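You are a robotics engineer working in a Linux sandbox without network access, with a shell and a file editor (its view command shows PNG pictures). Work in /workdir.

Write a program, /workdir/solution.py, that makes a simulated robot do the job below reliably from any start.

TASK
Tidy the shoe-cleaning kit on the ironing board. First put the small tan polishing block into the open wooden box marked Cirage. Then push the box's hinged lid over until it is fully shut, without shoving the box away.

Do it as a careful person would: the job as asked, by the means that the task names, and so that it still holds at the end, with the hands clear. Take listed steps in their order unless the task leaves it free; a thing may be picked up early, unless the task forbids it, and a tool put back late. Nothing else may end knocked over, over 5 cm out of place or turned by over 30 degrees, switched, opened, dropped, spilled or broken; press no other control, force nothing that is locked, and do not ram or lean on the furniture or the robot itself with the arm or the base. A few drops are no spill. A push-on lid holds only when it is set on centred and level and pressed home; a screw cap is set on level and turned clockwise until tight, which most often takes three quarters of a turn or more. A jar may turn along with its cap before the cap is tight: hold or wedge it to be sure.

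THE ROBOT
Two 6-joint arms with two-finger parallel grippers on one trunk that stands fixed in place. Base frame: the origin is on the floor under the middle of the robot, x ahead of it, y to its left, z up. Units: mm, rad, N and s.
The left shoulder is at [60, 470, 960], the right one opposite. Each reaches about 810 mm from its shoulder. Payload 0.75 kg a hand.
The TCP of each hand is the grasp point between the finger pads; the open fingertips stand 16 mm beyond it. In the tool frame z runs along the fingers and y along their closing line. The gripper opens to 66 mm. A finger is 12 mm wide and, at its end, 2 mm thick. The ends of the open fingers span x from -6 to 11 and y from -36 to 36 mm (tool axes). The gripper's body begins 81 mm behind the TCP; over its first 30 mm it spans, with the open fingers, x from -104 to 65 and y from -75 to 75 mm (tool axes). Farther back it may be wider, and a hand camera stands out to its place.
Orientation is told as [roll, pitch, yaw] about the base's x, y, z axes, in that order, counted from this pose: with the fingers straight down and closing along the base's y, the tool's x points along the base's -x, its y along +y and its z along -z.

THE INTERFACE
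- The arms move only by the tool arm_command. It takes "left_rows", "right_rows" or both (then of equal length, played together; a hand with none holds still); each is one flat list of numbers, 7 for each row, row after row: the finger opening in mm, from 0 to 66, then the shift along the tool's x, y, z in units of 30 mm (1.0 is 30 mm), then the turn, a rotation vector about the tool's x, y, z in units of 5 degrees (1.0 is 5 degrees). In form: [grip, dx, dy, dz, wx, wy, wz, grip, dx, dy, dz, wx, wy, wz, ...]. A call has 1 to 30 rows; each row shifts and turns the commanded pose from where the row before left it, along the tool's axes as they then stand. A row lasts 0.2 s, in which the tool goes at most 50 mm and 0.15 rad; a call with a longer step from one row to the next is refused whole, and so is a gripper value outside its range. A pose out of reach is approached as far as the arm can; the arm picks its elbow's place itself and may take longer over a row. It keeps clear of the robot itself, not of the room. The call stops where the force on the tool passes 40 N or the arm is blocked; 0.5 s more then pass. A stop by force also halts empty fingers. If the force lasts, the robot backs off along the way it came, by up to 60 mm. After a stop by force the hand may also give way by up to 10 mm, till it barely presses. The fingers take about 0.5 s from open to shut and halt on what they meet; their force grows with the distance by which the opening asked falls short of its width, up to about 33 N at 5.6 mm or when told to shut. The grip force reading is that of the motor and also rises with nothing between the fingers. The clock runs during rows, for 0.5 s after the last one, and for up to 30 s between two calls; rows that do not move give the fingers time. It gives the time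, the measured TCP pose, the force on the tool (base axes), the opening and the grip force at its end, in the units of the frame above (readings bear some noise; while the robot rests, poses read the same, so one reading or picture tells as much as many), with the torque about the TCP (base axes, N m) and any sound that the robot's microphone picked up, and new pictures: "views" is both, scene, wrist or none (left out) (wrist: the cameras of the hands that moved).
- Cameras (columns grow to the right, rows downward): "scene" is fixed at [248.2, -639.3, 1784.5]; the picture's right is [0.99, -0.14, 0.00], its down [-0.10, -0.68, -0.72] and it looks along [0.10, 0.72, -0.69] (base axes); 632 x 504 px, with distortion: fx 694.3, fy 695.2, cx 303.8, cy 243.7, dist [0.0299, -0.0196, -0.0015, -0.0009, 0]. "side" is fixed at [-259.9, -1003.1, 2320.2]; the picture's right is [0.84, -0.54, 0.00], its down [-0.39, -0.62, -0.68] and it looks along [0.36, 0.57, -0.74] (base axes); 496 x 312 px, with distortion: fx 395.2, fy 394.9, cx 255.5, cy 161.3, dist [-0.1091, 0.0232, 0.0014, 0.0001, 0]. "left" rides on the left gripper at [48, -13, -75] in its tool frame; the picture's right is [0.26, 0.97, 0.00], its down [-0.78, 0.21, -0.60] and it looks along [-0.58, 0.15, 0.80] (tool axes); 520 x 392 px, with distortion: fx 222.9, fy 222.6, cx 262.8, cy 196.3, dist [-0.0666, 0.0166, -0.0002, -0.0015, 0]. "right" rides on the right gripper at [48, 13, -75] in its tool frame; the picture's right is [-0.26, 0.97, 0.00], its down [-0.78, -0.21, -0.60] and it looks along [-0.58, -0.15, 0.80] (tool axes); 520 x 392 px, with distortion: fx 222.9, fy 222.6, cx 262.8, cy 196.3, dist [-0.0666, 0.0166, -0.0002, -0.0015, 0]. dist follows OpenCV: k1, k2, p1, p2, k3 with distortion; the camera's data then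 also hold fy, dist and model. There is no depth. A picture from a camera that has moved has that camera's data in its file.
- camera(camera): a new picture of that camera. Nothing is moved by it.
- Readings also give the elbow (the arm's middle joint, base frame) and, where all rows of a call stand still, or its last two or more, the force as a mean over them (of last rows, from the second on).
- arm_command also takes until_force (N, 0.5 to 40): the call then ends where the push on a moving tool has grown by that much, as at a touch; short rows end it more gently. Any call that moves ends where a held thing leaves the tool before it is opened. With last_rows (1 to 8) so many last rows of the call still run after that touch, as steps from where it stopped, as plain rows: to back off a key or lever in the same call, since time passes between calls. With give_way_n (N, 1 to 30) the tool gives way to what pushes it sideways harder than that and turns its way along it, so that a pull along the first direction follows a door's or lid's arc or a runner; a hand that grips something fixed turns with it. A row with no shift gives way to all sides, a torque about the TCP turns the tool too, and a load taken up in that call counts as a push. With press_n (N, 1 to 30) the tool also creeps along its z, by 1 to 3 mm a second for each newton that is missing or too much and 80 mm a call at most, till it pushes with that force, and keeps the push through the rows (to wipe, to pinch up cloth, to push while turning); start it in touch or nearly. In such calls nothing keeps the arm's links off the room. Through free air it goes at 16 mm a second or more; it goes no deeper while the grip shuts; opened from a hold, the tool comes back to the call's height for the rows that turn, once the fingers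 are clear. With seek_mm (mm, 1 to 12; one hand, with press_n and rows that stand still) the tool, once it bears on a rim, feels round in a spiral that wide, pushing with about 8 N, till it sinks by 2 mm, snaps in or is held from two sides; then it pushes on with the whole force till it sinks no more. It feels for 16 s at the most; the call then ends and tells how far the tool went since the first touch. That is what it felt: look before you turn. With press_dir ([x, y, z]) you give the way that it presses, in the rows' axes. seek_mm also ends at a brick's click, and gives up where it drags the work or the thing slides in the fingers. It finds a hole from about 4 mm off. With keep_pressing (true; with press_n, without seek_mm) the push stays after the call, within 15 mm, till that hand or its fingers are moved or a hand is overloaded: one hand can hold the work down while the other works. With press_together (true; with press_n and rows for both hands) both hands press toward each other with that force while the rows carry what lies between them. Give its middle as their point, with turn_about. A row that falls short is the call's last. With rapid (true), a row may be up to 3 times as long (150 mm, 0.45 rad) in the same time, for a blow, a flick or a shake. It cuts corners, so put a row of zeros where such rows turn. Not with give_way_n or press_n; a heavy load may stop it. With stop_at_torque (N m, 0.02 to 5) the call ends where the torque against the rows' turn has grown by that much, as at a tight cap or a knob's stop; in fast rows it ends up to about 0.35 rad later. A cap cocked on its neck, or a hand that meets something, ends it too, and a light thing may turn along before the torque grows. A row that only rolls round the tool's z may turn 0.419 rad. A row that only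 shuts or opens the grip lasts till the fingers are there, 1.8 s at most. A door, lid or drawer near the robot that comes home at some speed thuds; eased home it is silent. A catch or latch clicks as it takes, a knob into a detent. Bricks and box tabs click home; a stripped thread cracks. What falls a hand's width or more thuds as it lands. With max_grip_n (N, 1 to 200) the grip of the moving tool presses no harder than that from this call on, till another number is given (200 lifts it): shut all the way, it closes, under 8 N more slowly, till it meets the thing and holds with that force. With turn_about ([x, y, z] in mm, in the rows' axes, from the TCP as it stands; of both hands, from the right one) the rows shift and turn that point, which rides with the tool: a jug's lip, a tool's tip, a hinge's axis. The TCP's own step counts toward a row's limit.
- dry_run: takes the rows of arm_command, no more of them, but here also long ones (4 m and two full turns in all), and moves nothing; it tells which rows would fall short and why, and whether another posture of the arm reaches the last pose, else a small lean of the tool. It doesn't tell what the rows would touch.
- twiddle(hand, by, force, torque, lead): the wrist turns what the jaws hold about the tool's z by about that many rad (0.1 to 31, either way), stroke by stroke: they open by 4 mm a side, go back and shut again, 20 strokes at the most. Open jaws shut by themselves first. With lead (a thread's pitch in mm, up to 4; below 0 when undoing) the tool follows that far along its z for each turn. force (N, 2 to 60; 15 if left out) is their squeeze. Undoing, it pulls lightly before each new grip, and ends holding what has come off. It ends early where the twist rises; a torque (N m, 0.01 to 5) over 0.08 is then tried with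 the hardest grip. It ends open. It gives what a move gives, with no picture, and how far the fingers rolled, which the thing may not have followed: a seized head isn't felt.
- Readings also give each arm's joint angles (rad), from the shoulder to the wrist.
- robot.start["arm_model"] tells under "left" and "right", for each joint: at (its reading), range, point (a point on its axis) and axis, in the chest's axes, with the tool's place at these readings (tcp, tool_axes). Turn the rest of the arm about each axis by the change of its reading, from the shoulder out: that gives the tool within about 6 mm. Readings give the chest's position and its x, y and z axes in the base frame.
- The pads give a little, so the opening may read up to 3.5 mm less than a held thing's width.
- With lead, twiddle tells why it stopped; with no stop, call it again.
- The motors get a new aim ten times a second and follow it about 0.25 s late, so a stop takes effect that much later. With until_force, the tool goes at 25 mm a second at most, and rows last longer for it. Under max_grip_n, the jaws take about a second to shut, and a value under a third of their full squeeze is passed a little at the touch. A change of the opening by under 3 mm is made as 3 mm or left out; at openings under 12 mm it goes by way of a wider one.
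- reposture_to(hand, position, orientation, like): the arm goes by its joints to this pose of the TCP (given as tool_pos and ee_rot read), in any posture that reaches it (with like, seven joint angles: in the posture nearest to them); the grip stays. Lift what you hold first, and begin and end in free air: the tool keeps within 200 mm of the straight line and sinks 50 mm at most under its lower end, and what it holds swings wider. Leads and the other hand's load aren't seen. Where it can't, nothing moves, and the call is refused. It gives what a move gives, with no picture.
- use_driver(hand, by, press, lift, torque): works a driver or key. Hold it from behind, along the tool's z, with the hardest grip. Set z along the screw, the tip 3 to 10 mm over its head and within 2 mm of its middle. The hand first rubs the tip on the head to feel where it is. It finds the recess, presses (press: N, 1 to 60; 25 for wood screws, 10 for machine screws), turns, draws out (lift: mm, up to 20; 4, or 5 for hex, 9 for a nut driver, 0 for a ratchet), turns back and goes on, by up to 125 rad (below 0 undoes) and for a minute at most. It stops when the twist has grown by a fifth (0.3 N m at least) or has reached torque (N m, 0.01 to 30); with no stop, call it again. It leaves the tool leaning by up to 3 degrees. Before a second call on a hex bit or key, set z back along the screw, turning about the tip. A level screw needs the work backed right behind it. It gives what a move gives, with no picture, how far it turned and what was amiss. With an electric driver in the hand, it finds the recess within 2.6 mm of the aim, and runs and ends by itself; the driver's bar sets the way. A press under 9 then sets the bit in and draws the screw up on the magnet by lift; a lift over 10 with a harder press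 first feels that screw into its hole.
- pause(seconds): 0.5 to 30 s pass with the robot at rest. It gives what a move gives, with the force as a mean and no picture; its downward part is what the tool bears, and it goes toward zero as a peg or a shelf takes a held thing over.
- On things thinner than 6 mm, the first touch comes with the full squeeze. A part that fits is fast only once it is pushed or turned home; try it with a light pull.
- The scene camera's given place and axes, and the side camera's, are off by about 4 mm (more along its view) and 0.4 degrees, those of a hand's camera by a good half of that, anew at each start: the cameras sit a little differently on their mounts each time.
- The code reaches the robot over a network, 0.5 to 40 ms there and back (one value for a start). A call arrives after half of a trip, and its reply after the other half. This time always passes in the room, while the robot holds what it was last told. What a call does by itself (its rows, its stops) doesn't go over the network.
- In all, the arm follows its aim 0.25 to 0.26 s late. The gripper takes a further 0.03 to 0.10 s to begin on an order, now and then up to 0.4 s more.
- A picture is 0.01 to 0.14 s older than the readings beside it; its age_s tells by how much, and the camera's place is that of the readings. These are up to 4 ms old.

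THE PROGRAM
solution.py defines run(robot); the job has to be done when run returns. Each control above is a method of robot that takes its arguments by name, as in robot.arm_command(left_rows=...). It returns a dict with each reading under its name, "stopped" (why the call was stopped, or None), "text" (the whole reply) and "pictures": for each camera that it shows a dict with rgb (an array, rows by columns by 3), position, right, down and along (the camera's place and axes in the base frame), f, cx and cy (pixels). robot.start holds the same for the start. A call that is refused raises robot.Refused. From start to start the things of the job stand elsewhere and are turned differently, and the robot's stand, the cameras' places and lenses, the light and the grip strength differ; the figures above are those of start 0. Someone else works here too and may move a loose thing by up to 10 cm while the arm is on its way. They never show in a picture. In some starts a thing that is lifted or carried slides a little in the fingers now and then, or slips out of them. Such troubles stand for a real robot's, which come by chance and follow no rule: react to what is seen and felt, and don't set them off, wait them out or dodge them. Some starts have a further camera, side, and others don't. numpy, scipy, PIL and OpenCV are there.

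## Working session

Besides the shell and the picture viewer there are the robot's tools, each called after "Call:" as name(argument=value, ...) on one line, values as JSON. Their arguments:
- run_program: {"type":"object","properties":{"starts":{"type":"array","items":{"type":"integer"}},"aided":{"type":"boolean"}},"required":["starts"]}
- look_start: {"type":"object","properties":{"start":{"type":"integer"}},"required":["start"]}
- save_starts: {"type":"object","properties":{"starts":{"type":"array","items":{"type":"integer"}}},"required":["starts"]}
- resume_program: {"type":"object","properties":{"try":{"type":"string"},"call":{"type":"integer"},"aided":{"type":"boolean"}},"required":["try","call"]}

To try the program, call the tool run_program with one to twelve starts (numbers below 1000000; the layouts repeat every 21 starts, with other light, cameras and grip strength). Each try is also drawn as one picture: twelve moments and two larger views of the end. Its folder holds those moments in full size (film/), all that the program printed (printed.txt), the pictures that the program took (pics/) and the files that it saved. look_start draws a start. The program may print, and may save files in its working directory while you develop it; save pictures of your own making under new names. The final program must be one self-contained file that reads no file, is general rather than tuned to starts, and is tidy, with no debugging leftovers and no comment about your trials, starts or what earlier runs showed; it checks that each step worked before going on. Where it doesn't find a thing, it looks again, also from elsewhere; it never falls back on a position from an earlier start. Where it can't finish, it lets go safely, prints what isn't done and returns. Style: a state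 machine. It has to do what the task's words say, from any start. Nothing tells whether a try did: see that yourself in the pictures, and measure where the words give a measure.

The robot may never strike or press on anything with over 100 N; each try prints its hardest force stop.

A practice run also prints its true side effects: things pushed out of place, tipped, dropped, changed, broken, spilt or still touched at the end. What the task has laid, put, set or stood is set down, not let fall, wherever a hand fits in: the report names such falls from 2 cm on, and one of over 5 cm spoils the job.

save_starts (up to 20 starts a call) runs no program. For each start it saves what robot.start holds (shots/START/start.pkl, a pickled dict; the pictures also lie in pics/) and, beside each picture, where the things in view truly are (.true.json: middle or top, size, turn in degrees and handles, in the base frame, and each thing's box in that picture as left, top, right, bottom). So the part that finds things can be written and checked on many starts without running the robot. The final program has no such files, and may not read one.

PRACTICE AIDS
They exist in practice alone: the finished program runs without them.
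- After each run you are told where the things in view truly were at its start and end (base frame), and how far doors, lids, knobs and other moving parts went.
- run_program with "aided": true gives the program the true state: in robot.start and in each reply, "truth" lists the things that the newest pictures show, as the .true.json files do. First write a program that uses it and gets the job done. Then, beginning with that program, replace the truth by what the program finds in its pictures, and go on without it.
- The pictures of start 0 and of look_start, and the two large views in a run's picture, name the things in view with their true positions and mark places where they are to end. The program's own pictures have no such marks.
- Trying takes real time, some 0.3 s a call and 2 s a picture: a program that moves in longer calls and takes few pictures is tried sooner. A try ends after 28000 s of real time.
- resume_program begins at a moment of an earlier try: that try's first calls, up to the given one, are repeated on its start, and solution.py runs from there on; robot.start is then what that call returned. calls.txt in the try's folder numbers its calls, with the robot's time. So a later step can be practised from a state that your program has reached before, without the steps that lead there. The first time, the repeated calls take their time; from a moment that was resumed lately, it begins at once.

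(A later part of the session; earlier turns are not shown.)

```bash
cd /workdir; ls; ls dev dev/src; wc -l dev/src/*; ls runs
```

```text
dev
pics
runs
shots
solution.py
start0
dev:
a.txt
b.txt
base.py
build.py
chk.py
chk2.py
col.py
col2.py
common.py
e1.py
e2.py
e3.py
fake.py
fk.py
h0.png
h10.png
h14.png
h19.png
h3.png
h9.png
harness.py
lib.py
m0.png
m1.png
m2.py
m_act.png
m_side.png
mont.py
nudges.pkl
o.png
ortho.py
ov.py
ov2.py
ov3.py
rep.py
src
src_v1
t_box.py
t_cab.py
t_err.py
t_find.py
t_g.py
t_geo.py
t_hand.py
t_kin.py
t_lag.py
t_lay.py
t_plan.py
t_push.py
t_push2.py
t_q.py
t_wall.py
t_wall2.py
t_white.py
t_zoom.py
truth.py

dev/src:
a_head.py
b_see.py
c_find.py
d_kin.py
e_plan.py
f_poses.py
g_arm.py
h_watch.py
i_job.py
  160 dev/src/a_head.py
  269 dev/src/b_see.py
  130 dev/src/c_find.py
  124 dev/src/d_kin.py
  158 dev/src/e_plan.py
  287 dev/src/f_poses.py
   85 dev/src/g_arm.py
  104 dev/src/h_watch.py
  203 dev/src/i_job.py
 1520 total
003_start23
004_start16
005_start0
005_start10
005_start14
005_start19
005_start3
005_start9
006_start2
007_start0
007_start10
007_start13
007_start14
007_start19
007_start20
007_start3
007_start9
```

```bash
cd /workdir/dev/src; cat a_head.py b_see.py
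```

```text
"""Put the polishing block into the Cirage box, then push the box's lid shut.

Known shapes (box, block, board, wall cabinet) are fitted to the pictures, the arm's paths are
optimised against them, and the hand camera tells where the hand truly is. Units: mm, rad.
"""
import copy
import itertools
from collections import Counter, namedtuple

import cv2
import numpy as np
from scipy.optimize import minimize
from scipy.spatial.transform import Rotation

rad = np.radians

# ---------------------------------------------------------------------------- geometry

X, Y, Z = np.eye(3)


def turn(vector):
    vector = np.asarray(vector, float)
    return Rotation.from_rotvec(vector.reshape(-1, 3)).as_matrix().reshape(vector.shape + (3,))


def turn_vector(matrix):
    return Rotation.from_matrix(matrix).as_rotvec()


def unit(vector):
    vector = np.asarray(vector, float)
    return vector / np.maximum(np.linalg.norm(vector, axis=-1, keepdims=True), 1e-9)


def frame(rotation=np.eye(3), origin=(0, 0, 0)):
    """Rigid transform(s) as 4 x 4 matrices."""
    rotation, origin = np.asarray(rotation, float), np.asarray(origin, float)
    out = np.zeros(np.broadcast_shapes(rotation.shape[:-2], origin.shape[:-1]) + (4, 4))
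    out[..., :3, :3], out[..., :3, 3], out[..., 3, 3] = rotation, origin, 1
    return out


def shifted(x=0.0, y=0.0, z=0.0):
    return frame(origin=(x, y, z))


def inverse(pose):
    back = np.swapaxes(pose[..., :3, :3], -1, -2)
    return frame(back, -(back @ pose[..., :3, 3:])[..., 0])


def apply(pose, points):
    """Points (n x 3) under one pose, or under each of many poses."""
    return np.asarray(points, float) @ np.swapaxes(pose[..., :3, :3], -1, -2) + pose[..., None, :3, 3]


def nudged(pose, six):
    """The pose turned about its own origin by six[3:] and shifted by six[:3], in base axes."""
    return frame(turn(six[3:]) @ pose[:3, :3], pose[:3, 3] + six[:3])


def difference(pose, other):
    """The six numbers that nudge other onto pose."""
    return np.r_[pose[:3, 3] - other[:3, 3], turn_vector(pose[:3, :3] @ other[:3, :3].T)]


def grid(*axes):
    return np.array(list(itertools.product(*axes)), float)


def standing(place):
    """Pose(s) on the board's top for (x, y, yaw)."""
    place = np.asarray(place, float)
    return frame(turn(place[..., 2:3] * Z), place[..., :3] * (X + Y) + BOARD_TOP * Z)


class Cuboid(namedtuple("Cuboid", "pose half")):
    @classmethod
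    def between(cls, low, high):
        low, high = np.array(low, float), np.array(high, float)
        return cls(frame(origin=(low + high) / 2), (high - low) / 2)

    def at(self, pose):
        return Cuboid(pose @ self.pose, self.half)

    def grown(self, by):
        return Cuboid(self.pose, self.half + by)

    def beyond(self, points):
        """Points (n x m x 3) in the cuboid's axes, and how far they lie beyond its faces."""
        local = (points - self.pose[..., None, :3, 3]) @ self.pose[..., :3, :3]
        return local, np.abs(local) - self.half

    def distances(self, points):
        x, y, z = np.moveaxis(self.beyond(points)[1], -1, 0)
        return (np.sqrt(np.maximum(x, 0) ** 2 + np.maximum(y, 0) ** 2 + np.maximum(z, 0) ** 2)
                + np.minimum(np.maximum(np.maximum(x, y), z), 0))

    def ways_out(self, points):
        """The directions in which the points' distances grow fastest."""
        local, beyond = self.beyond(points)
        nearest = beyond.max(axis=-1, keepdims=True)
        way = np.where(nearest > 0, np.maximum(beyond, 0), beyond == nearest) * np.sign(local)
        return unit(way) @ self.pose[:3, :3].T

    def corners(self):
        return apply(self.pose, grid(*[(-h, h) for h in self.half]))

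    def edges(self):
        corners = self.corners()
        return [(corners[i], corners[i + bit]) for i in range(8) for bit in (1, 2, 4) if not i & bit]


# ---------------------------------------------------------------------------- the things' shapes

BOARD_TOP = 879.0

# Box frame: origin under its middle, x along the hinge, y toward the hinge.
BOX_HALF_X, BOX_HALF_Y, BOX_HEIGHT, BOX_WALL = 90.0, 60.0, 100.0, 6.0
BOX_BODY = Cuboid.between((-BOX_HALF_X, -BOX_HALF_Y, 0), (BOX_HALF_X, BOX_HALF_Y, BOX_HEIGHT))
BOX_INSIDE = Cuboid.between((BOX_WALL - BOX_HALF_X, BOX_WALL - BOX_HALF_Y, BOX_WALL),
                            (BOX_HALF_X - BOX_WALL, BOX_HALF_Y - BOX_WALL, BOX_HEIGHT))
BOX_WALLS = [Cuboid(shifted(side * (BOX_HALF_X - BOX_WALL / 2), 0, BOX_HEIGHT / 2),
                    np.array([BOX_WALL / 2, BOX_HALF_Y, BOX_HEIGHT / 2])) for side in (-1, 1)]
BOX_WALLS += [Cuboid(shifted(0, side * (BOX_HALF_Y - BOX_WALL / 2), BOX_HEIGHT / 2),
                     np.array([BOX_HALF_X, BOX_WALL / 2, BOX_HEIGHT / 2])) for side in (-1, 1)]
BOX_FLOOR = Cuboid.between((-BOX_HALF_X, -BOX_HALF_Y, 0), (BOX_HALF_X, BOX_HALF_Y, BOX_WALL))

# Lid frame: origin on the hinge; the shut lid lies along -y with its outer face up.
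LID_THICK, LID_OPEN = 7.0, rad(100)
LID_FALLS = rad(62)     # below this angle its weight takes it the rest of the way
LID = Cuboid.between((-92, -123, 1.5), (92, -1.5, LID_THICK))
LID_TAB = Cuboid.between((-16, -134, 3), (16, -123, LID_THICK))


def lid_frame(angle):
    """The lid's pose(s) in the box frame."""
    return frame(turn(np.multiply.outer(angle, (-1.0, 0, 0))), (0, BOX_HALF_Y + 1, BOX_HEIGHT))


# Block frame: origin at its middle, x along its length, the felt toward -z.
BLOCK_HALF = np.array([40.0, 25.0, 16.0])

# Room frame: origin on the board's top at the middle of its square end, x toward the wall.
BOARD = Cuboid.between((-190, -1100, -30), (190, 0, 0))
ANYWHERE_ON_BOARD = Cuboid.between((-190, -1100, 0), (190, 0, 240))      # where a box not yet found may be
IRON_REST = Cuboid.between((-155, 0, -45), (155, 132, -8))
CABINET_FRONT, CABINET_LOW, CABINET_END = 84.0, 367.0, 147.0
KNOBS = grid([60], 54 - 180 * np.arange(5), [443, 593])
FURNITURE = [
    Cuboid.between((CABINET_FRONT - 4, -1400, CABINET_LOW - 7), (400, CABINET_END + 5, 900)),
    Cuboid.between((CABINET_FRONT - 42, -1400, 422), (400, 76, 900)),   # the drawers' knobs
    Cuboid.between((40, CABINET_END, 560), (400, 700, 1200)),           # the cupboard beside it
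    Cuboid.between((300, -1400, -900), (600, 700, 1200)),               # the wall
    Cuboid.between((240, 320, 275), (400, 410, 365)),                   # the light switch
]

# Base frame: the table that carries the arms.
ROBOT_TABLE = Cuboid.between((-300, -640, 600), (190, 640, 840))


# ---------------------------------------------------------------------------- pictures


def ramp(value, zero, one):
    return np.clip((value - zero) / (one - zero), 0, 1)


class Camera:
    """What has been learned of one camera: its white, and six numbers that tell how far it is from its given pose.

    Each row of doubt is a change of these numbers that is still likely.
    """

    TINTS = np.linspace(-0.3, 0.3, 61)

    def __init__(self, spread):
        self.error, self.doubt = np.zeros(6), np.diag(spread)
        self.tint_counts = np.zeros((61, 61))

    def add_doubt(self, spread):
        self.doubt = np.linalg.cholesky(self.doubt.T @ self.doubt + np.diag(spread) ** 2).T

    def white(self, light, red, yellow):
        """The commonest bright colour so far, which is that of the wall and the board."""
        bright = (light > min(4.95, np.percentile(light, 85))) & (light < 5.5)
        self.tint_counts += np.histogram2d(red[bright], yellow[bright], 61, [(-0.305, 0.305)] * 2)[0]
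        plausible = np.exp(-0.5 * np.add.outer((self.TINTS - 0.05) ** 2, (self.TINTS - 0.08) ** 2) / 0.12 ** 2)
        likely = cv2.GaussianBlur(self.tint_counts, (0, 0), 1.5) * plausible
        peak = np.unravel_index(likely.argmax(), likely.shape)
        return np.clip(np.percentile(light, 92), 5.05, 5.4), *self.TINTS[list(peak)]


def given_pose(data):
    return frame(np.array([data["right"], data["down"], data["along"]]).T, data["position"])


class Picture:
    """A picture freed of lens distortion, split into colour layers, with the robot masked out.

    pose_for(error) gives the pose from which it was taken if the camera has that error.
    """

    BORDER = 20

    def __init__(self, data, camera, pose_for, robot_spheres):
        self.camera, self.pose_for = camera, pose_for
        rgb = np.asarray(data["rgb"], np.float32)
        lens = np.array([[data["f"], 0, data["cx"]], [0, data.get("fy", data["f"]), data["cy"]], [0, 0, 1]])
        self.focal, self.centre = np.diag(lens)[:2], lens[:2, 2] + self.BORDER
        self.size = (rgb.shape[1] + 2 * self.BORDER, rgb.shape[0] + 2 * self.BORDER)
        ideal = lens.copy()
        ideal[:2, 2] = self.centre
        maps = cv2.initUndistortRectifyMap(lens, np.array(data.get("dist", np.zeros(5)), float), None, ideal,
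                                           self.size, cv2.CV_32FC1)
        self.seen = cv2.remap(np.ones(rgb.shape[:2], np.float32), *maps, cv2.INTER_NEAREST)
        self.seen *= self._free_of(robot_spheres)
        self.layers = self._colour_layers(cv2.remap(rgb, *maps, cv2.INTER_LINEAR, None, cv2.BORDER_REPLICATE))

    def pose(self, nudge=np.zeros(6)):
        """The camera's best known pose, changed by so many rows of its doubt."""
        return self.pose_for(self.camera.error + nudge @ self.camera.doubt)

    def _free_of(self, spheres):
        pixels = np.dstack(np.meshgrid(np.arange(1, self.size[0], 3), np.arange(1, self.size[1], 3)))
        rays = np.float32(unit(np.dstack([(pixels - self.centre) / self.focal, np.ones(pixels.shape[:2])])))
        offsets = apply(inverse(self.pose()), spheres[:, :3])
        tangents = np.sum(offsets ** 2, axis=1) - spheres[:, 3] ** 2
        outside = tangents > 100
        hit = np.any(rays @ offsets[outside].T.astype(np.float32) > np.sqrt(tangents[outside]), axis=-1)
        return cv2.resize(np.float32(~hit), self.size, interpolation=cv2.INTER_NEAREST)

    def _colour_layers(self, rgb):
        logs = np.log(cv2.GaussianBlur(rgb, (0, 0), 0.8) + 6)
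        light, red, yellow = logs.mean(axis=2), logs[..., 0] - logs[..., 1], logs[..., 1] - logs[..., 2]
        white = self.camera.white(light[self.seen > 0], red[self.seen > 0], yellow[self.seen > 0])
        light, red, yellow = light - white[0], red - white[1], yellow - white[2]
        shade = np.clip(-light, 0, 1.5)
        tan = (ramp(yellow - 0.12 * shade, 0.04, 0.2) * ramp(yellow - 0.8 * red, -0.06, 0.04)
               * ramp(red, -0.1, -0.03) * ramp(light, -2.4, -1.9))
        green = ramp(red, -0.04, -0.16) * ramp(light, -2.2, -1.7)
        pale = ramp(light, -1.0, -0.4) * ramp(red, 0.45, 0.25) * (1 - green)
        return {name: np.float32(layer) for name, layer in
                (("light", light), ("tan", tan), ("green", green), ("pale", pale))}

    def project(self, points, pose):
        """Pixels of points; what lies behind the camera lands far outside the picture."""
        local = (points - pose[:3, 3]) @ pose[:3, :3]
        return local[..., :2] / np.maximum(local[..., 2:], 0.01) * self.focal + self.centre

    def read(self, layer, pixels):
        """A layer's values at pixels (n x m x 2), zero outside the picture."""
        pixels = np.float32(np.clip(pixels, -9, 9999))
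        return np.vstack([cv2.remap(layer, part, None, cv2.INTER_LINEAR)
                          for part in np.array_split(pixels, 1 + len(pixels) // 30000)])

    def silhouette(self, parts, pose):
        """Where these (body, pose) pairs lie in the picture."""
        mask = np.zeros(self.size[::-1], np.uint8)
        for body, body_pose in parts:
            for hull in body.hulls:
                points = apply(body_pose, hull)
                points = points[(points - pose[:3, 3]) @ pose[:3, 2] > 5]
                if len(points) > 2:
                    corners = cv2.convexHull(np.int32(self.project(points, pose) * 4))
                    cv2.fillConvexPoly(mask, corners, 1, shift=2)
        return mask

    def without(self, parts):
        """The same picture with these parts masked out as well."""
        other = copy.copy(self)
        other.seen = self.seen * (1 - cv2.dilate(self.silhouette(parts, self.pose()), np.ones((7, 7), np.uint8)))
        return other

    def fixed(self):
        """The same picture with its pose taken as certain."""
        other, pose = copy.copy(self), self.pose()
        other.pose_for = lambda error: pose
        return other


# ---------------------------------------------------------------------------- fitting shapes to pictures


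def along(edges, step):
    """Points along edges, their ends left out, and the edges' directions at them."""
    points, directions = [], []
    for start, end in edges:
        count = max(1, round(np.linalg.norm(end - start) / step))
        points.append(start + (np.arange(count)[:, None] + 0.5) / count * (end - start))
        directions.append(np.tile(unit(end - start), (count, 1)))
    return np.vstack(points), np.vstack(directions)


class Body:
    """A rigid shape of one colour: its outer cuboids, what blocks the view, and the edges to look for."""

    def __init__(self, colour, outer, step, solids=None, edges=None):
        self.colour, self.solids = colour, solids or outer
        self.hulls = [np.vstack([cuboid.corners(), along(cuboid.edges(), 4 * step)[0]]) for cuboid in outer]
        self.points, self.directions = along(edges or [edge for cuboid in outer for edge in cuboid.edges()], step)


def hidden(points, eye, parts):
    """Which points one of the (body, pose) pairs hides from the eye (one for all, or one for each)."""
    blocked = np.zeros(len(points), bool)
    for body, pose in parts:
        for solid in body.solids:
            back = inverse(pose @ solid.pose)
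            start = apply(back, np.atleast_2d(eye))
            way = apply(back, points) - start
            way[np.abs(way) < 1e-6] = 1e-6
            near, far = (-(solid.half - 0.3) - start) / way, (solid.half - 0.3 - start) / way
            enter, leave = np.minimum(near, far).max(axis=1), np.maximum(near, far).min(axis=1)
            blocked |= (enter < leave) & (enter < 1) & (leave > 0)
    return blocked


def edge_points(parts):
    return np.vstack([apply(pose, body.points) for body, pose in parts])


def contours(picture, pose, parts, others):
    """The parts' edge points that stand out against what is behind them.

    Gives their indices, the outward normals in the picture, and the layer in which each shows:
    its own colour, or only the light where a thing of the same colour is behind it.
    """
    points, eye = edge_points(parts), pose[:3, 3]
    directions = np.vstack([body.directions @ part_pose[:3, :3].T for body, part_pose in parts])
    layers = np.concatenate([[body.colour] * len(body.points) for body, _ in parts]).astype(object)
    pixels = picture.project(points, pose)
    sight = unit(points - eye)
    aside = unit(np.cross(directions, sight))
    left, right = (hidden(points + 3 * sight + side * aside, eye, parts + others) for side in (1, -1))
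    outward = aside * np.where(left, -1, 1)[:, None]
    for colour in set(layers):
        alike = [part for part in parts + others if part[0].colour == colour]
        layers[(layers == colour) & hidden(points + 3 * (points + 2 * outward - eye), eye, alike)] = "light"
    tangents = unit(picture.project(points + directions, pose) - pixels)
    normals = tangents[:, ::-1] * (1, -1)
    normals *= np.sign(np.sum(normals * (picture.project(points + outward, pose) - pixels), axis=1, keepdims=True))
    index = np.flatnonzero((left != right) & (picture.read(picture.seen, pixels[:, None])[:, 0] > 0.99))
    return index, normals[index], layers[index]


def match_edges(picture, pixels, normals, layers, blur):
    """How far along its normal each contour point finds an edge, and how surely."""
    reach = int(2.5 * blur) + 2
    steps = np.arange(-reach, reach + 1)
    across = pixels[:, None] + steps[:, None] * normals[:, None]
    tangents = normals[:, None, ::-1] * (1, -1)
    strength = np.zeros(across.shape[:2])
    for name in set(layers):
        profile = sum(picture.read(picture.layers[name], across + shift * tangents) for shift in (-1.5, 0, 1.5)) / 3
        slope = np.gradient(profile, axis=1)[layers == name]
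        strength[layers == name] = (0.5 * np.tanh(np.abs(slope) / 0.2) ** 2 if name == "light"
                                    else (np.minimum(slope, 0) / 0.15) ** 2)
    votes = strength * (picture.read(picture.seen, across) > 0.99) * np.exp(-0.5 * (steps / blur) ** 2)
    total = votes.sum(axis=1)
    return votes @ steps / (total + 1e-6), total / (total + 0.3)


COLOUR_BLEED = 0.6      # pixels by which an outline may seem to lie too far in or out
FROM_FAR = (16, 16, 12, 12, 9, 9, 6, 6, 4, 3, 2, 1.5, 1, 0.7, 0.5)     # mm over which each round seeks edges
FROM_NEAR = FROM_FAR[6:]


class Fit(namedtuple("Fit", "values pictures nudges doubts support length")):
    """A fitted shape, and for each picture: the camera's nudge and what is left of its doubt (both in rows of that
    doubt), how many edge points are in view (length) and how many of them found an edge (support).
    """

    def agreement(self):
        return self.support.sum() / max(self.length.sum(), 1)

    def least_agreement(self):
        """The agreement in the worst of the pictures that show enough of the shape."""
        return np.min((self.support + 6) / (self.length + 6))

    def score(self):
        return 2 * self.support.sum() - self.length.sum()

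    def teach_cameras(self):
        for picture, nudge, doubt in zip(self.pictures, self.nudges, self.doubts):
            camera = picture.camera
            camera.error, camera.doubt = camera.error + nudge @ camera.doubt, doubt @ camera.doubt


def fit(pictures, parts_at, guess, spread, others=(), rounds=FROM_FAR):
    """Moves a shape, and each camera within its doubt, till the shape's edges lie on those in the pictures.

    parts_at(values) gives (body, pose) pairs; spread tells how far each value may leave the guess.
    """
    count, others = len(guess), list(others)
    change = np.zeros(count + 7 * len(pictures))
    slots = count + np.arange(7 * len(pictures)).reshape(-1, 7)
    for reach in rounds:
        values = guess + change[:count] * spread
        parts = parts_at(values)
        points = edge_points(parts)
        varied = [edge_points(parts_at(values + 0.01 * step)) for step in np.diag(spread)]
        normal, right = np.eye(len(change)), -change
        support, length = np.zeros((2, len(pictures)))
        for number, (picture, slot) in enumerate(zip(pictures, slots)):
            nudge, bleed = change[slot[:6]], change[slot[6]] * COLOUR_BLEED
            pose = picture.pose(nudge)
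            index, normals, layers = contours(picture, pose, parts, others)
            if len(index) < 3:
                continue
            distance = np.median(np.linalg.norm(points[index] - pose[:3, 3], axis=1))
            blur = np.clip(reach * picture.focal[0] / distance, 1.2, 20)
            pixels, outline = picture.project(points[index], pose), layers != "light"
            offsets, trust = match_edges(picture, pixels + bleed * outline[:, None] * normals, normals, layers, blur)
            gaps = np.linalg.norm(np.diff(pixels, axis=0), axis=1)
            weight = np.minimum(np.minimum(np.r_[gaps, 4], np.r_[4, gaps]), 4) / 4
            moved = [picture.project(other[index], pose) for other in varied]
            moved += [picture.project(points[index], picture.pose(nudge + step)) for step in 0.01 * np.eye(6)]
            jacobian = np.zeros((len(change), len(index)))
            jacobian[np.r_[:count, slot]] = np.vstack([
                np.sum((np.array(moved) - pixels) * normals, axis=-1) / 0.01, outline * COLOUR_BLEED])
            weighted = jacobian * trust * weight / (1.5 * blur) ** 2
            normal, right = normal + weighted @ jacobian.T, right + weighted @ offsets
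            support[number], length[number] = trust[outline] @ weight[outline], weight[outline].sum()
        change = change + np.linalg.solve(normal, right)
    covariance = np.linalg.inv(normal)
    doubts = [np.linalg.cholesky(covariance[np.ix_(slot, slot)]).T for slot in slots[:, :6]]
    return Fit(guess + change[:count] * spread, pictures, change[slots[:, :6]], doubts, support, length)
```

```bash
cd /workdir/dev/src; cat c_find.py d_kin.py e_plan.py
```

```text
# ---------------------------------------------------------------------------- finding the things

BEVEL = 0.6             # rounded edges make the box look this much smaller
BOX_LOOK = Body("tan", [BOX_BODY], 6, [part.grown(-BEVEL) for part in BOX_WALLS + [BOX_FLOOR]],
                BOX_BODY.grown(-BEVEL).edges() + Cuboid(BOX_INSIDE.pose, BOX_INSIDE.half + BEVEL * np.array([1, 1, -1])).edges())
LID_LOOK = Body("tan", [LID, LID_TAB], 6)
BLOCK_LOOK = Body("tan", [Cuboid.between((-39, -24.5, -7), (39, 24.5, 13))], 4)
BOARD_LOOK = Body("pale", [BOARD], 12, edges=[
    (np.array([-190.0, -650, z]), np.array([-190.0, -50, z])) for z in (0, -30)] + [
    (np.array([-145.0, 0, z]), np.array([145.0, 0, z])) for z in (0, -30)])
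CABINET_LOOK = Body("green", [Cuboid.between((CABINET_FRONT, -900, CABINET_LOW), (300, CABINET_END, 560))], 12, edges=[
    (np.array([CABINET_FRONT, CABINET_END, CABINET_LOW]), np.array(end, float))
    for end in ((CABINET_FRONT, -800, CABINET_LOW), (CABINET_FRONT, CABINET_END, 540), (280, CABINET_END, CABINET_LOW))])


def room_parts(room):
    return [(BOARD_LOOK, standing(room)), (CABINET_LOOK, standing(room))]


def box_parts(box, lid):
    return [(BOX_LOOK, standing(box)), (LID_LOOK, standing(box) @ lid_frame(lid))]


def evidence(picture, colour, others=()):
    """For each pixel: above zero where it has the colour, below where not, zero where nothing is known."""
    return (2 * picture.layers[colour] - 1) * picture.seen * (1 - picture.silhouette(others, picture.pose()))


def probe(pictures, colour, points, poses, others=()):
    """For each pose, the sum of the evidence at these points."""
    total = np.zeros(len(poses))
    for picture in pictures:
        layer = cv2.GaussianBlur(evidence(picture, colour, others), (0, 0), 2)
        for first in range(0, len(poses), 10000):
            pixels = picture.project(apply(poses[first:first + 10000], points), picture.pose())
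            total[first:first + 10000] += picture.read(layer, pixels).sum(axis=1)
    return total


def coverage(pictures, candidates, others):
    """For each list of parts, the tan area less the other area within its silhouettes, in square mm."""
    total = np.zeros(len(candidates))
    for picture in pictures:
        pose, layer = picture.pose(), evidence(picture, "tan", others)
        for index, parts in enumerate(candidates):
            depth = max(np.linalg.norm(parts[0][1][:3, 3] - pose[:3, 3]), 60)
            total[index] += layer[picture.silhouette(parts, pose) > 0].sum() * depth ** 2 / picture.focal.prod()
    return total


def distinct(places, scores, count, gap, turned):
    """The best places that differ from each other by a gap or a turn."""
    kept = []
    for place in places[np.argsort(-scores)]:
        if all(np.linalg.norm(place[:2] - other[:2]) > gap or np.cos(place[2] - other[2]) < np.cos(turned)
               for other in kept):
            kept.append(place)
            if len(kept) == count:
                break
    return kept


def find_room(pictures):
    """Searches for the board's near edge and end, and the cabinet's lower edge, end and knobs; then fits them."""
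    lengthwise, crosswise = np.arange(-600, -30, 45), np.arange(-160, 0, 25)
    below, beside = np.arange(-600, 140, 60), np.arange(CABINET_LOW + 20, 560, 25)
    probes = [("pale", 1, np.vstack([grid([-172], lengthwise, [0]), grid(crosswise, [-20, -60], [0])])),
              ("pale", -1, np.vstack([grid([-225], lengthwise, [-15]), grid(crosswise, [45, 85], [-10])])),
              ("green", 1, np.vstack([grid([CABINET_FRONT], below, [CABINET_LOW + 25]),
                                      grid([CABINET_FRONT], [CABINET_END - 25], beside)])),
              ("green", -1, np.vstack([grid([CABINET_FRONT], below, [CABINET_LOW - 20]),
                                       grid([CABINET_FRONT], [CABINET_END + 25], beside)])),
              ("tan", 2, KNOBS)]

    def best_of(places, count):
        poses = standing(places)
        scores = sum(weight * probe(pictures, colour, points, poses) for colour, weight, points in probes)
        return distinct(places, scores, count, 50, rad(4))

    coarse = best_of(grid(np.arange(150, 750, 20), np.arange(-500, 650, 25), rad(np.arange(-90, 91, 4))), 12)
    around = grid(np.arange(-18, 19, 6), np.arange(-24, 25, 6), rad(np.arange(-3, 3.1, 1)))
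    place, = best_of(np.vstack([place + around for place in coarse]), 1)
    return fit(pictures, room_parts, place, (6, 6, 0.02), rounds=(8, 6, 5, 4, 3))


def board_places(room, inset, step, degrees):
    """Places all over the board, in the base frame."""
    places = grid(np.arange(inset - 190, 191 - inset, step), np.arange(-inset, -750, -step), rad(np.arange(0, 360, degrees)))
    return np.c_[apply(standing(room), places * (1, 1, 0))[:, :2], places[:, 2]]


def fit_box(pictures, place, lid, spread, others):
    return fit(pictures, lambda values: box_parts(values[:3], values[3]), np.r_[place, lid], spread, others)


def find_box(pictures, places, lid, others):
    """Searches these places for the box with its lid at about this angle."""
    points = np.vstack([grid((-75, 0, 75), (-48, 48), (15, 88)),
                        apply(lid_frame(lid), grid((-75, 0, 75), (-108, -60), [4]))])
    places = places[np.argsort(-probe(pictures, "tan", points, standing(places), others))[:600]]
    scores = coverage(pictures, [box_parts(place, lid) for place in places], others)
    return max((fit_box(pictures, place, lid, (15, 15, 0.2, 0.05), others)
                for place in distinct(places, scores, 5, 30, rad(25))), key=Fit.score)


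def slid(pose, values):
    """The pose after a shift and a turn (x, y, yaw) on the level."""
    return nudged(pose, np.r_[values[:2], 0, 0, 0, values[2]])


def lying_block(place, posture):
    """The block's pose on the board; posture turns it onto one of its faces."""
    return standing(place) @ frame(posture, (0, 0, np.abs(posture[2]) @ BLOCK_HALF))


def find_block(pictures, room, others, posture):
    """Searches the board for the block in this posture; others are the parts that may hide it."""
    places = board_places(room, 5, 8, 15)
    points = apply(lying_block(np.zeros(3), posture), grid((-30, 0, 30), (-16, 16), [4])) - (0, 0, BOARD_TOP)
    places = places[np.argsort(-probe(pictures, "tan", points, standing(places), others))[:400]]

    def parts_at(place):
        return [(BLOCK_LOOK, lying_block(place, posture))]

    scores = coverage(pictures, [parts_at(place) for place in places], others)
    fits = [fit(pictures, parts_at, place, (10, 10, 0.3), others, FROM_NEAR)
            for place in distinct(places, scores, 5, 25, rad(25))]
    return max(fits, key=Fit.score)


# ---------------------------------------------------------------------------- the arm's model

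FINGER_TIP = 16.0       # how far the fingertips stand beyond the TCP
GRIP_OPEN, GRIP_RELEASE, GRIP_SHUT = 66.0, 62.0, 0.0
FINGER_SPHERES = 30     # so many of the hand's spheres make up its fingers
BLOCK_SPHERES = np.array([(x, y, z, 7) for x in np.linspace(-33, 33, 5) for y in (-18, 0, 18) for z in (-9, 9)
                          if abs(x) > 30 or y], float)


def hand_spheres(opening, camera_y):
    """Spheres (x, y, z, radius) that fill the gripper, in the tool frame; the fingers' come first."""
    finger = [(1, 1, 13, 3)] + [(x * side + 1, y, z, r) for side in (-1, 1) for x, y, z, r in (
        (3.5, 1, 13.5, 2.5), (5, 3, 5, 4), (7, 6, -5, 5), (9, 9, -17, 7), (12, 13, -31, 10),
        (14, 15, -46, 11), (9, 16, -62, 11))]
    spheres = [(x, side * (y + opening / 2), z, r) for x, y, z, r in finger for side in (-1, 1)]
    spheres += [(x, y, -82, 11) for x in (-8, 8) for y in np.linspace(-65, 65, 9)]
    spheres += [(x, y, -92, 11) for x in (-26, 21) for y in (-30, -10, 10, 30)]
    spheres += [(-18, 0, -110, 23), (2, 0, -112, 21), (-52, 0, -121, 15)]
    spheres += [(x, y, z, 17) for x, z in ((-99, -111), (-78, -120)) for y in (-9, 9)]
    spheres += [(54, camera_y, -80, 12), (38, camera_y, -82, 6)]
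    return np.array(spheres, float)


class ArmModel:
    """Kinematics of one arm and the spheres that stand for its links."""

    def __init__(self, start, side):
        model = start["arm_model"][side]
        self.joints = [i for i, axis in enumerate(model["axis"]) if np.any(axis)]
        chest = frame(np.array(start["chest axes"]).T, start["chest position"])
        self.rest = np.array(model["at"])[self.joints]
        self.limits = np.array(model["range"])[self.joints] + (0.13, -0.13)
        self.points = apply(chest, np.array(model["point"])[self.joints])
        self.axes = unit(np.array(model["axis"])[self.joints] @ chest[:3, :3].T)
        self.rest_tool = chest @ frame(Rotation.from_matrix(np.array(model["tool_axes"]).T).as_matrix(), model["tcp"])
        self.crosses = np.array([np.cross(np.eye(3), axis) for axis in self.axes])
        self.shoulder, elbow, wrist = self.points[[1, 2, 4]]
        self.upper, self.fore = np.linalg.norm(elbow - self.shoulder), np.linalg.norm(wrist - elbow)
        self.hand_length = np.linalg.norm(self.rest_tool[:3, 3] - wrist)
        self.camera = apply(inverse(self.rest_tool), [start["pictures"][side]["position"]])[0]
        self.link_spheres = self._link_spheres()

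    def _link_spheres(self):
        """(link, centre at rest, radius) for the upper arm, the forearm and the wrist."""
        shoulder, elbow, wrist = self.points[[1, 2, 4]]
        back, along = unit(elbow - wrist), self.rest_tool[:3, 2]
        outward = unit(-back + along * (back @ along))
        spheres = [(1, shoulder + part * (elbow - shoulder), 45) for part in (0.3, 0.55, 0.8)]
        for side in (-1, 1):
            spheres += [(2, wrist + reach * back + side * wide * self.axes[2], radius) for reach, wide, radius in (
                (110, 8, 20), (140, 8, 17), (170, 8, 17), (200, 8, 17), (230, 16, 22), (265, 32, 26), (300, 32, 30))]
            spheres += [(3, wrist + reach * back + side * 19 * self.axes[4], 23) for reach in (3, 28, 53, 78)]
            spheres += [(4, wrist + reach * along + side * 20 * self.axes[4], 18) for reach in (28, 54)]
        spheres += [(4, wrist + 50 * along + 18 * outward, 24)]
        return spheres

    def body(self, opening, held=None):
        """(links, centres at rest, radii) of all spheres, the hand's first; held is the block's pose in the hand."""
        hand = hand_spheres(opening, self.camera[1])
        if held is not None:
            hand = np.vstack([hand, np.c_[apply(held, BLOCK_SPHERES[:, :3]), BLOCK_SPHERES[:, 3]]])
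        links, centres, radii = zip(*self.link_spheres)
        return (np.r_[np.full(len(hand), 5), links], np.vstack([apply(self.rest_tool, hand[:, :3]), centres]),
                np.r_[hand[:, 3], radii])

    def spheres(self, q, opening):
        """Rows of (x, y, z, radius) for all spheres in one posture."""
        links, centres, radii = self.body(opening)
        return np.c_[apply(self.links(q)[0, links], centres[:, None])[:, 0], radii]

    def links(self, q):
        """How each link has moved from its rest pose: n x 6 x 4 x 4 for n postures."""
        change = (np.atleast_2d(q) - self.rest)[..., None, None]
        turns = np.eye(3) + np.sin(change) * self.crosses + (1 - np.cos(change)) * (self.crosses @ self.crosses)
        moves = frame(turns, self.points - (turns @ self.points[..., None])[..., 0])
        for joint in range(1, 6):
            moves[:, joint] = moves[:, joint - 1] @ moves[:, joint]
        return moves

    def tool(self, q):
        poses = self.links(q)[:, 5] @ self.rest_tool
        return poses if np.ndim(q) == 2 else poses[0]

    def hinges(self, links):
        """Each joint's axis and a point on it."""
        turns = links[..., :3, :3]
        return (turns @ self.axes[..., None])[..., 0], (turns @ self.points[..., None])[..., 0] + links[..., :3, 3]

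    def solve(self, poses):
        """Postures (elbow up, wrist bent as at rest) for tool poses, and how far each is out of range."""
        def angle_about(axis, start, end):
            dot = lambda a, b: np.sum(a * b, axis=-1)
            return np.arctan2(dot(axis, np.cross(start, end)), dot(start, end) - dot(axis, start) * dot(axis, end))

        def align(joint, at_rest, wanted):
            moved = self.links(q)[:, joint, :3, :3]
            q[:, joint] += angle_about(moved @ self.axes[joint], moved @ at_rest, wanted)

        q = np.tile(self.rest, (len(poses), 1))
        wrist = poses[:, :3, 3] - self.hand_length * poses[:, :3, 2] - self.shoulder
        span = np.linalg.norm(wrist, axis=1, keepdims=True)
        cosine = (span ** 2 + self.upper ** 2 - self.fore ** 2) / (2 * span * self.upper)
        line = wrist / span
        elbow = self.upper * (np.clip(cosine, -1, 1) * line
                              + np.sqrt(np.clip(1 - cosine ** 2, 0, 1)) * unit((0, 0, 1) - line * line[:, 2:]))
        align(0, self.points[4] - self.shoulder, wrist)
        align(1, self.points[2] - self.shoulder, elbow)
        align(2, self.points[4] - self.points[2], wrist - elbow)
        align(3, self.rest_tool[:3, 2], poses[:, :3, 2])
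        align(4, self.rest_tool[:3, 2], poses[:, :3, 2])
        align(5, self.rest_tool[:3, 0], poses[:, :3, 0])
        q[:, [3, 5]] = (q[:, [3, 5]] + np.pi) % (2 * np.pi) - np.pi
        low, high = self.bounds()
        return q, np.abs(q - np.clip(q, low, high)).sum(axis=1) + 10 * np.maximum(cosine[:, 0] - 1, 0)

    def bounds(self):
        """Joint ranges that keep the elbow and the wrist bent, away from their singular postures."""
        low, high = self.limits.T.copy()
        low[2] = max(low[2], 0.45)
        low[4] = 0.3
        low[3], high[3] = -2.2, 2.2
        return low, high


# ---------------------------------------------------------------------------- paths

JOINT_SWEEP = np.array([450.0, 450, 380, 130, 200, 90])     # mm that the hand travels per radian
DOWN = np.diag([-1.0, 1, -1])                               # the tool's axes with the fingers straight down
UNREACHED = 1e4

Obstacle = namedtuple("Obstacle", "cuboid margin")


def travel(q):
    """The length of each step of a path (or of many paths), in mm."""
    return np.linalg.norm(np.diff(q, axis=-2) * JOINT_SWEEP, axis=-1)


def resampled(path, count):
    done = np.r_[0, np.cumsum(travel(path) + 1e-9)]
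    return np.array([np.interp(np.linspace(0, done[-1], count), done, joint) for joint in path.T]).T


def pinch(gap):
    """The cost of a gap, given in margins: it grows steeply as the gap closes."""
    return np.exp(1 - np.maximum(gap, 0)) * (1 - np.minimum(gap, 0))


def crowding_of(gaps):
    """The cost of each row of gaps, with a high price on the least one once it is under half a margin."""
    return pinch(gaps).sum(axis=1) + 100 * np.maximum(0.5 - gaps.min(axis=1), 0)


class Space:
    """One arm, with its hand in a given state, among obstacles."""

    def __init__(self, model, obstacles, opening, held=None):
        self.model, self.obstacles = model, obstacles
        self.links, self.rest, self.radii = model.body(opening, held)

    def centres(self, q):
        moves = self.model.links(q)
        centres = np.empty((len(moves), len(self.rest), 3))
        for link in set(self.links):
            centres[:, self.links == link] = apply(moves[:, link], self.rest[self.links == link])
        return centres

    def gaps(self, centres):
        """Each sphere's gap to each obstacle, in that obstacle's margins."""
        return np.array([(cuboid.distances(centres) - self.radii) / margin for cuboid, margin in self.obstacles])

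    def clearance(self, q):
        """For each posture, the least gap in mm."""
        centres = self.centres(q)
        return np.min([cuboid.distances(centres) - self.radii for cuboid, _ in self.obstacles], axis=(0, 2))

    def crowding(self, q):
        gaps = (self.gaps(self.centres(part)) for part in np.array_split(q, 1 + len(q) // 300))
        return np.concatenate([crowding_of(np.moveaxis(gap, 1, 0).reshape(gap.shape[1], -1)) for gap in gaps])

    def rate(self, poses):
        """Postures for tool poses, and their costs: crowding, and nearness to the joints' limits."""
        q, excess = self.model.solve(poses)
        cost = UNREACHED * (1 + excess)
        low, high = self.model.bounds()
        reached = excess == 0
        if reached.any():
            slack = np.minimum(q - low, high - q)[reached]
            cost[reached] = np.minimum(self.crowding(q[reached]), UNREACHED / 2) + 3 * np.exp(-slack / 0.1).sum(axis=1)
        return q, cost

    def slack(self, path):
        """The path's least gap in margins; a sphere that starts or ends closer is measured against that."""
        gaps = self.gaps(self.centres(resampled(path, 3 + int(travel(path).sum() / 4))))
        return (gaps + np.maximum(1 - np.minimum(gaps[:, :1], gaps[:, -1:]), 0)).min()

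    def _path_cost(self, path):
        """Length weighted by crowding, with a term that keeps the path even and smooth, and its gradient."""
        centres = self.centres(path)
        gaps = self.gaps(centres)
        crowding, push = 1 + pinch(gaps).sum(axis=(0, 2)), np.zeros_like(centres)
        for (cuboid, margin), gap in zip(self.obstacles, gaps):
            if gap.min() < 8:
                push -= cuboid.ways_out(centres) * np.exp(1 - np.maximum(gap, 0))[..., None] / margin
        axes, points = self.model.hinges(self.model.links(path))
        carried = np.float64(self.links >= np.arange(6)[:, None])
        torques = np.sum(axes * (carried @ np.cross(centres, push) - np.cross(points, carried @ push)), axis=-1)

        steps = np.diff(path, axis=0) * JOINT_SWEEP
        lengths, bends = np.sqrt(np.sum(steps ** 2, axis=1) + 0.01), np.diff(steps, axis=0)
        means, stiffness = (crowding[1:] + crowding[:-1]) / 2, 0.05 * len(path)
        by_step = steps * (means / lengths)[:, None] - 2 * stiffness * np.diff(np.pad(bends, ((1, 1), (0, 0))), axis=0)
        gradient = (torques * np.convolve(lengths, (0.5, 0.5))[:, None]
                    - np.diff(np.pad(by_step, ((1, 1), (0, 0))), axis=0) * JOINT_SWEEP)
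        return means @ lengths + stiffness * np.sum(bends ** 2), gradient

    def optimised(self, path):
        path = resampled(path, int(np.clip(travel(path).sum() / 14, 5, 40)))

        def cost(inner):
            path[1:-1] = inner.reshape(-1, 6) / JOINT_SWEEP
            value, gradient = self._path_cost(path)
            return value, (gradient[1:-1] / JOINT_SWEEP).ravel()

        low, high = self.model.bounds()
        low, high = np.minimum(low, path.min(axis=0)) * JOINT_SWEEP, np.maximum(high, path.max(axis=0)) * JOINT_SWEEP
        result = minimize(cost, (path[1:-1] * JOINT_SWEEP).ravel(), jac=True, method="L-BFGS-B",
                          bounds=list(zip(low, high)) * (len(path) - 2), options={"maxiter": 120, "ftol": 1e-5})
        cost(result.x)
        return path

    def route(self, start, goal, rng, hint=None):
        """A path that keeps the margins, or most of them; None if there is none. The hint is a path to try first."""
        best, best_slack = None, 0.55
        for guess in self._guesses(start, goal, rng, hint):
            path = self.optimised(guess)
            slack = self.slack(path)
            if slack > 0.9:
                return path
            if slack > best_slack:
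                best, best_slack = path, slack
        return best

    def _guesses(self, start, goal, rng, hint):
        """The hint, the straight path if it is short, then uncrowded paths by way of two postures between."""
        count = 120
        ends = np.array([start, goal])
        between = start + np.array([[1 / 3], [2 / 3]]) * (goal - start)
        if hint is not None:
            yield hint + np.linspace(start - hint[0], goal - hint[-1], len(hint))
        if travel(ends)[0] < 150:
            yield ends
        for size in (70, 70, 120, 120, 180):
            offsets = rng.normal(0, size, (count, 2, 6)) + rng.normal(0, size, (count, 1, 6))
            ways = np.clip(between + offsets * rng.random((count, 1, 1)) / JOINT_SWEEP, *self.model.bounds())
            paths = np.array([resampled(np.array([start, *way, goal]), 18) for way in ways])
            crowding = 1 + self.crowding(paths.reshape(-1, 6)).reshape(count, -1)
            yield paths[np.argmin(crowding.mean(axis=1) * travel(paths).sum(axis=1))]


def evolve(cost, low, high, rng, near=None, size=70, rounds=60):
    """The cheapest sample that differential evolution finds between the bounds, and its cost.

    With near, it searches only around that sample.
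    """
    low, high = np.array(low, float), np.array(high, float)
    samples = rng.uniform(low, high, (20 * size, len(low)))
    if near is not None:
        samples, rounds = np.vstack([near, near + 0.05 * (samples[:size] - near)]), rounds // 4
    costs = cost(samples)
    samples, costs = samples[np.argsort(costs)[:size]], np.sort(costs)[:size]
    for _ in range(rounds):
        leaders = samples[rng.choice(np.argsort(costs)[:size // 5], size)]
        steps = leaders - samples + samples[rng.permutation(size)] - samples[rng.permutation(size)]
        steps *= rng.uniform(0.4, 0.9, (size, 1)) * (rng.random(steps.shape) < 0.85)
        trials = np.clip(samples + steps, (samples + low) / 2, (samples + high) / 2)
        trial_costs = cost(trials)
        better = trial_costs < costs
        samples[better], costs[better] = trials[better], trial_costs[better]
    return samples[costs.argmin()], costs.min()
```

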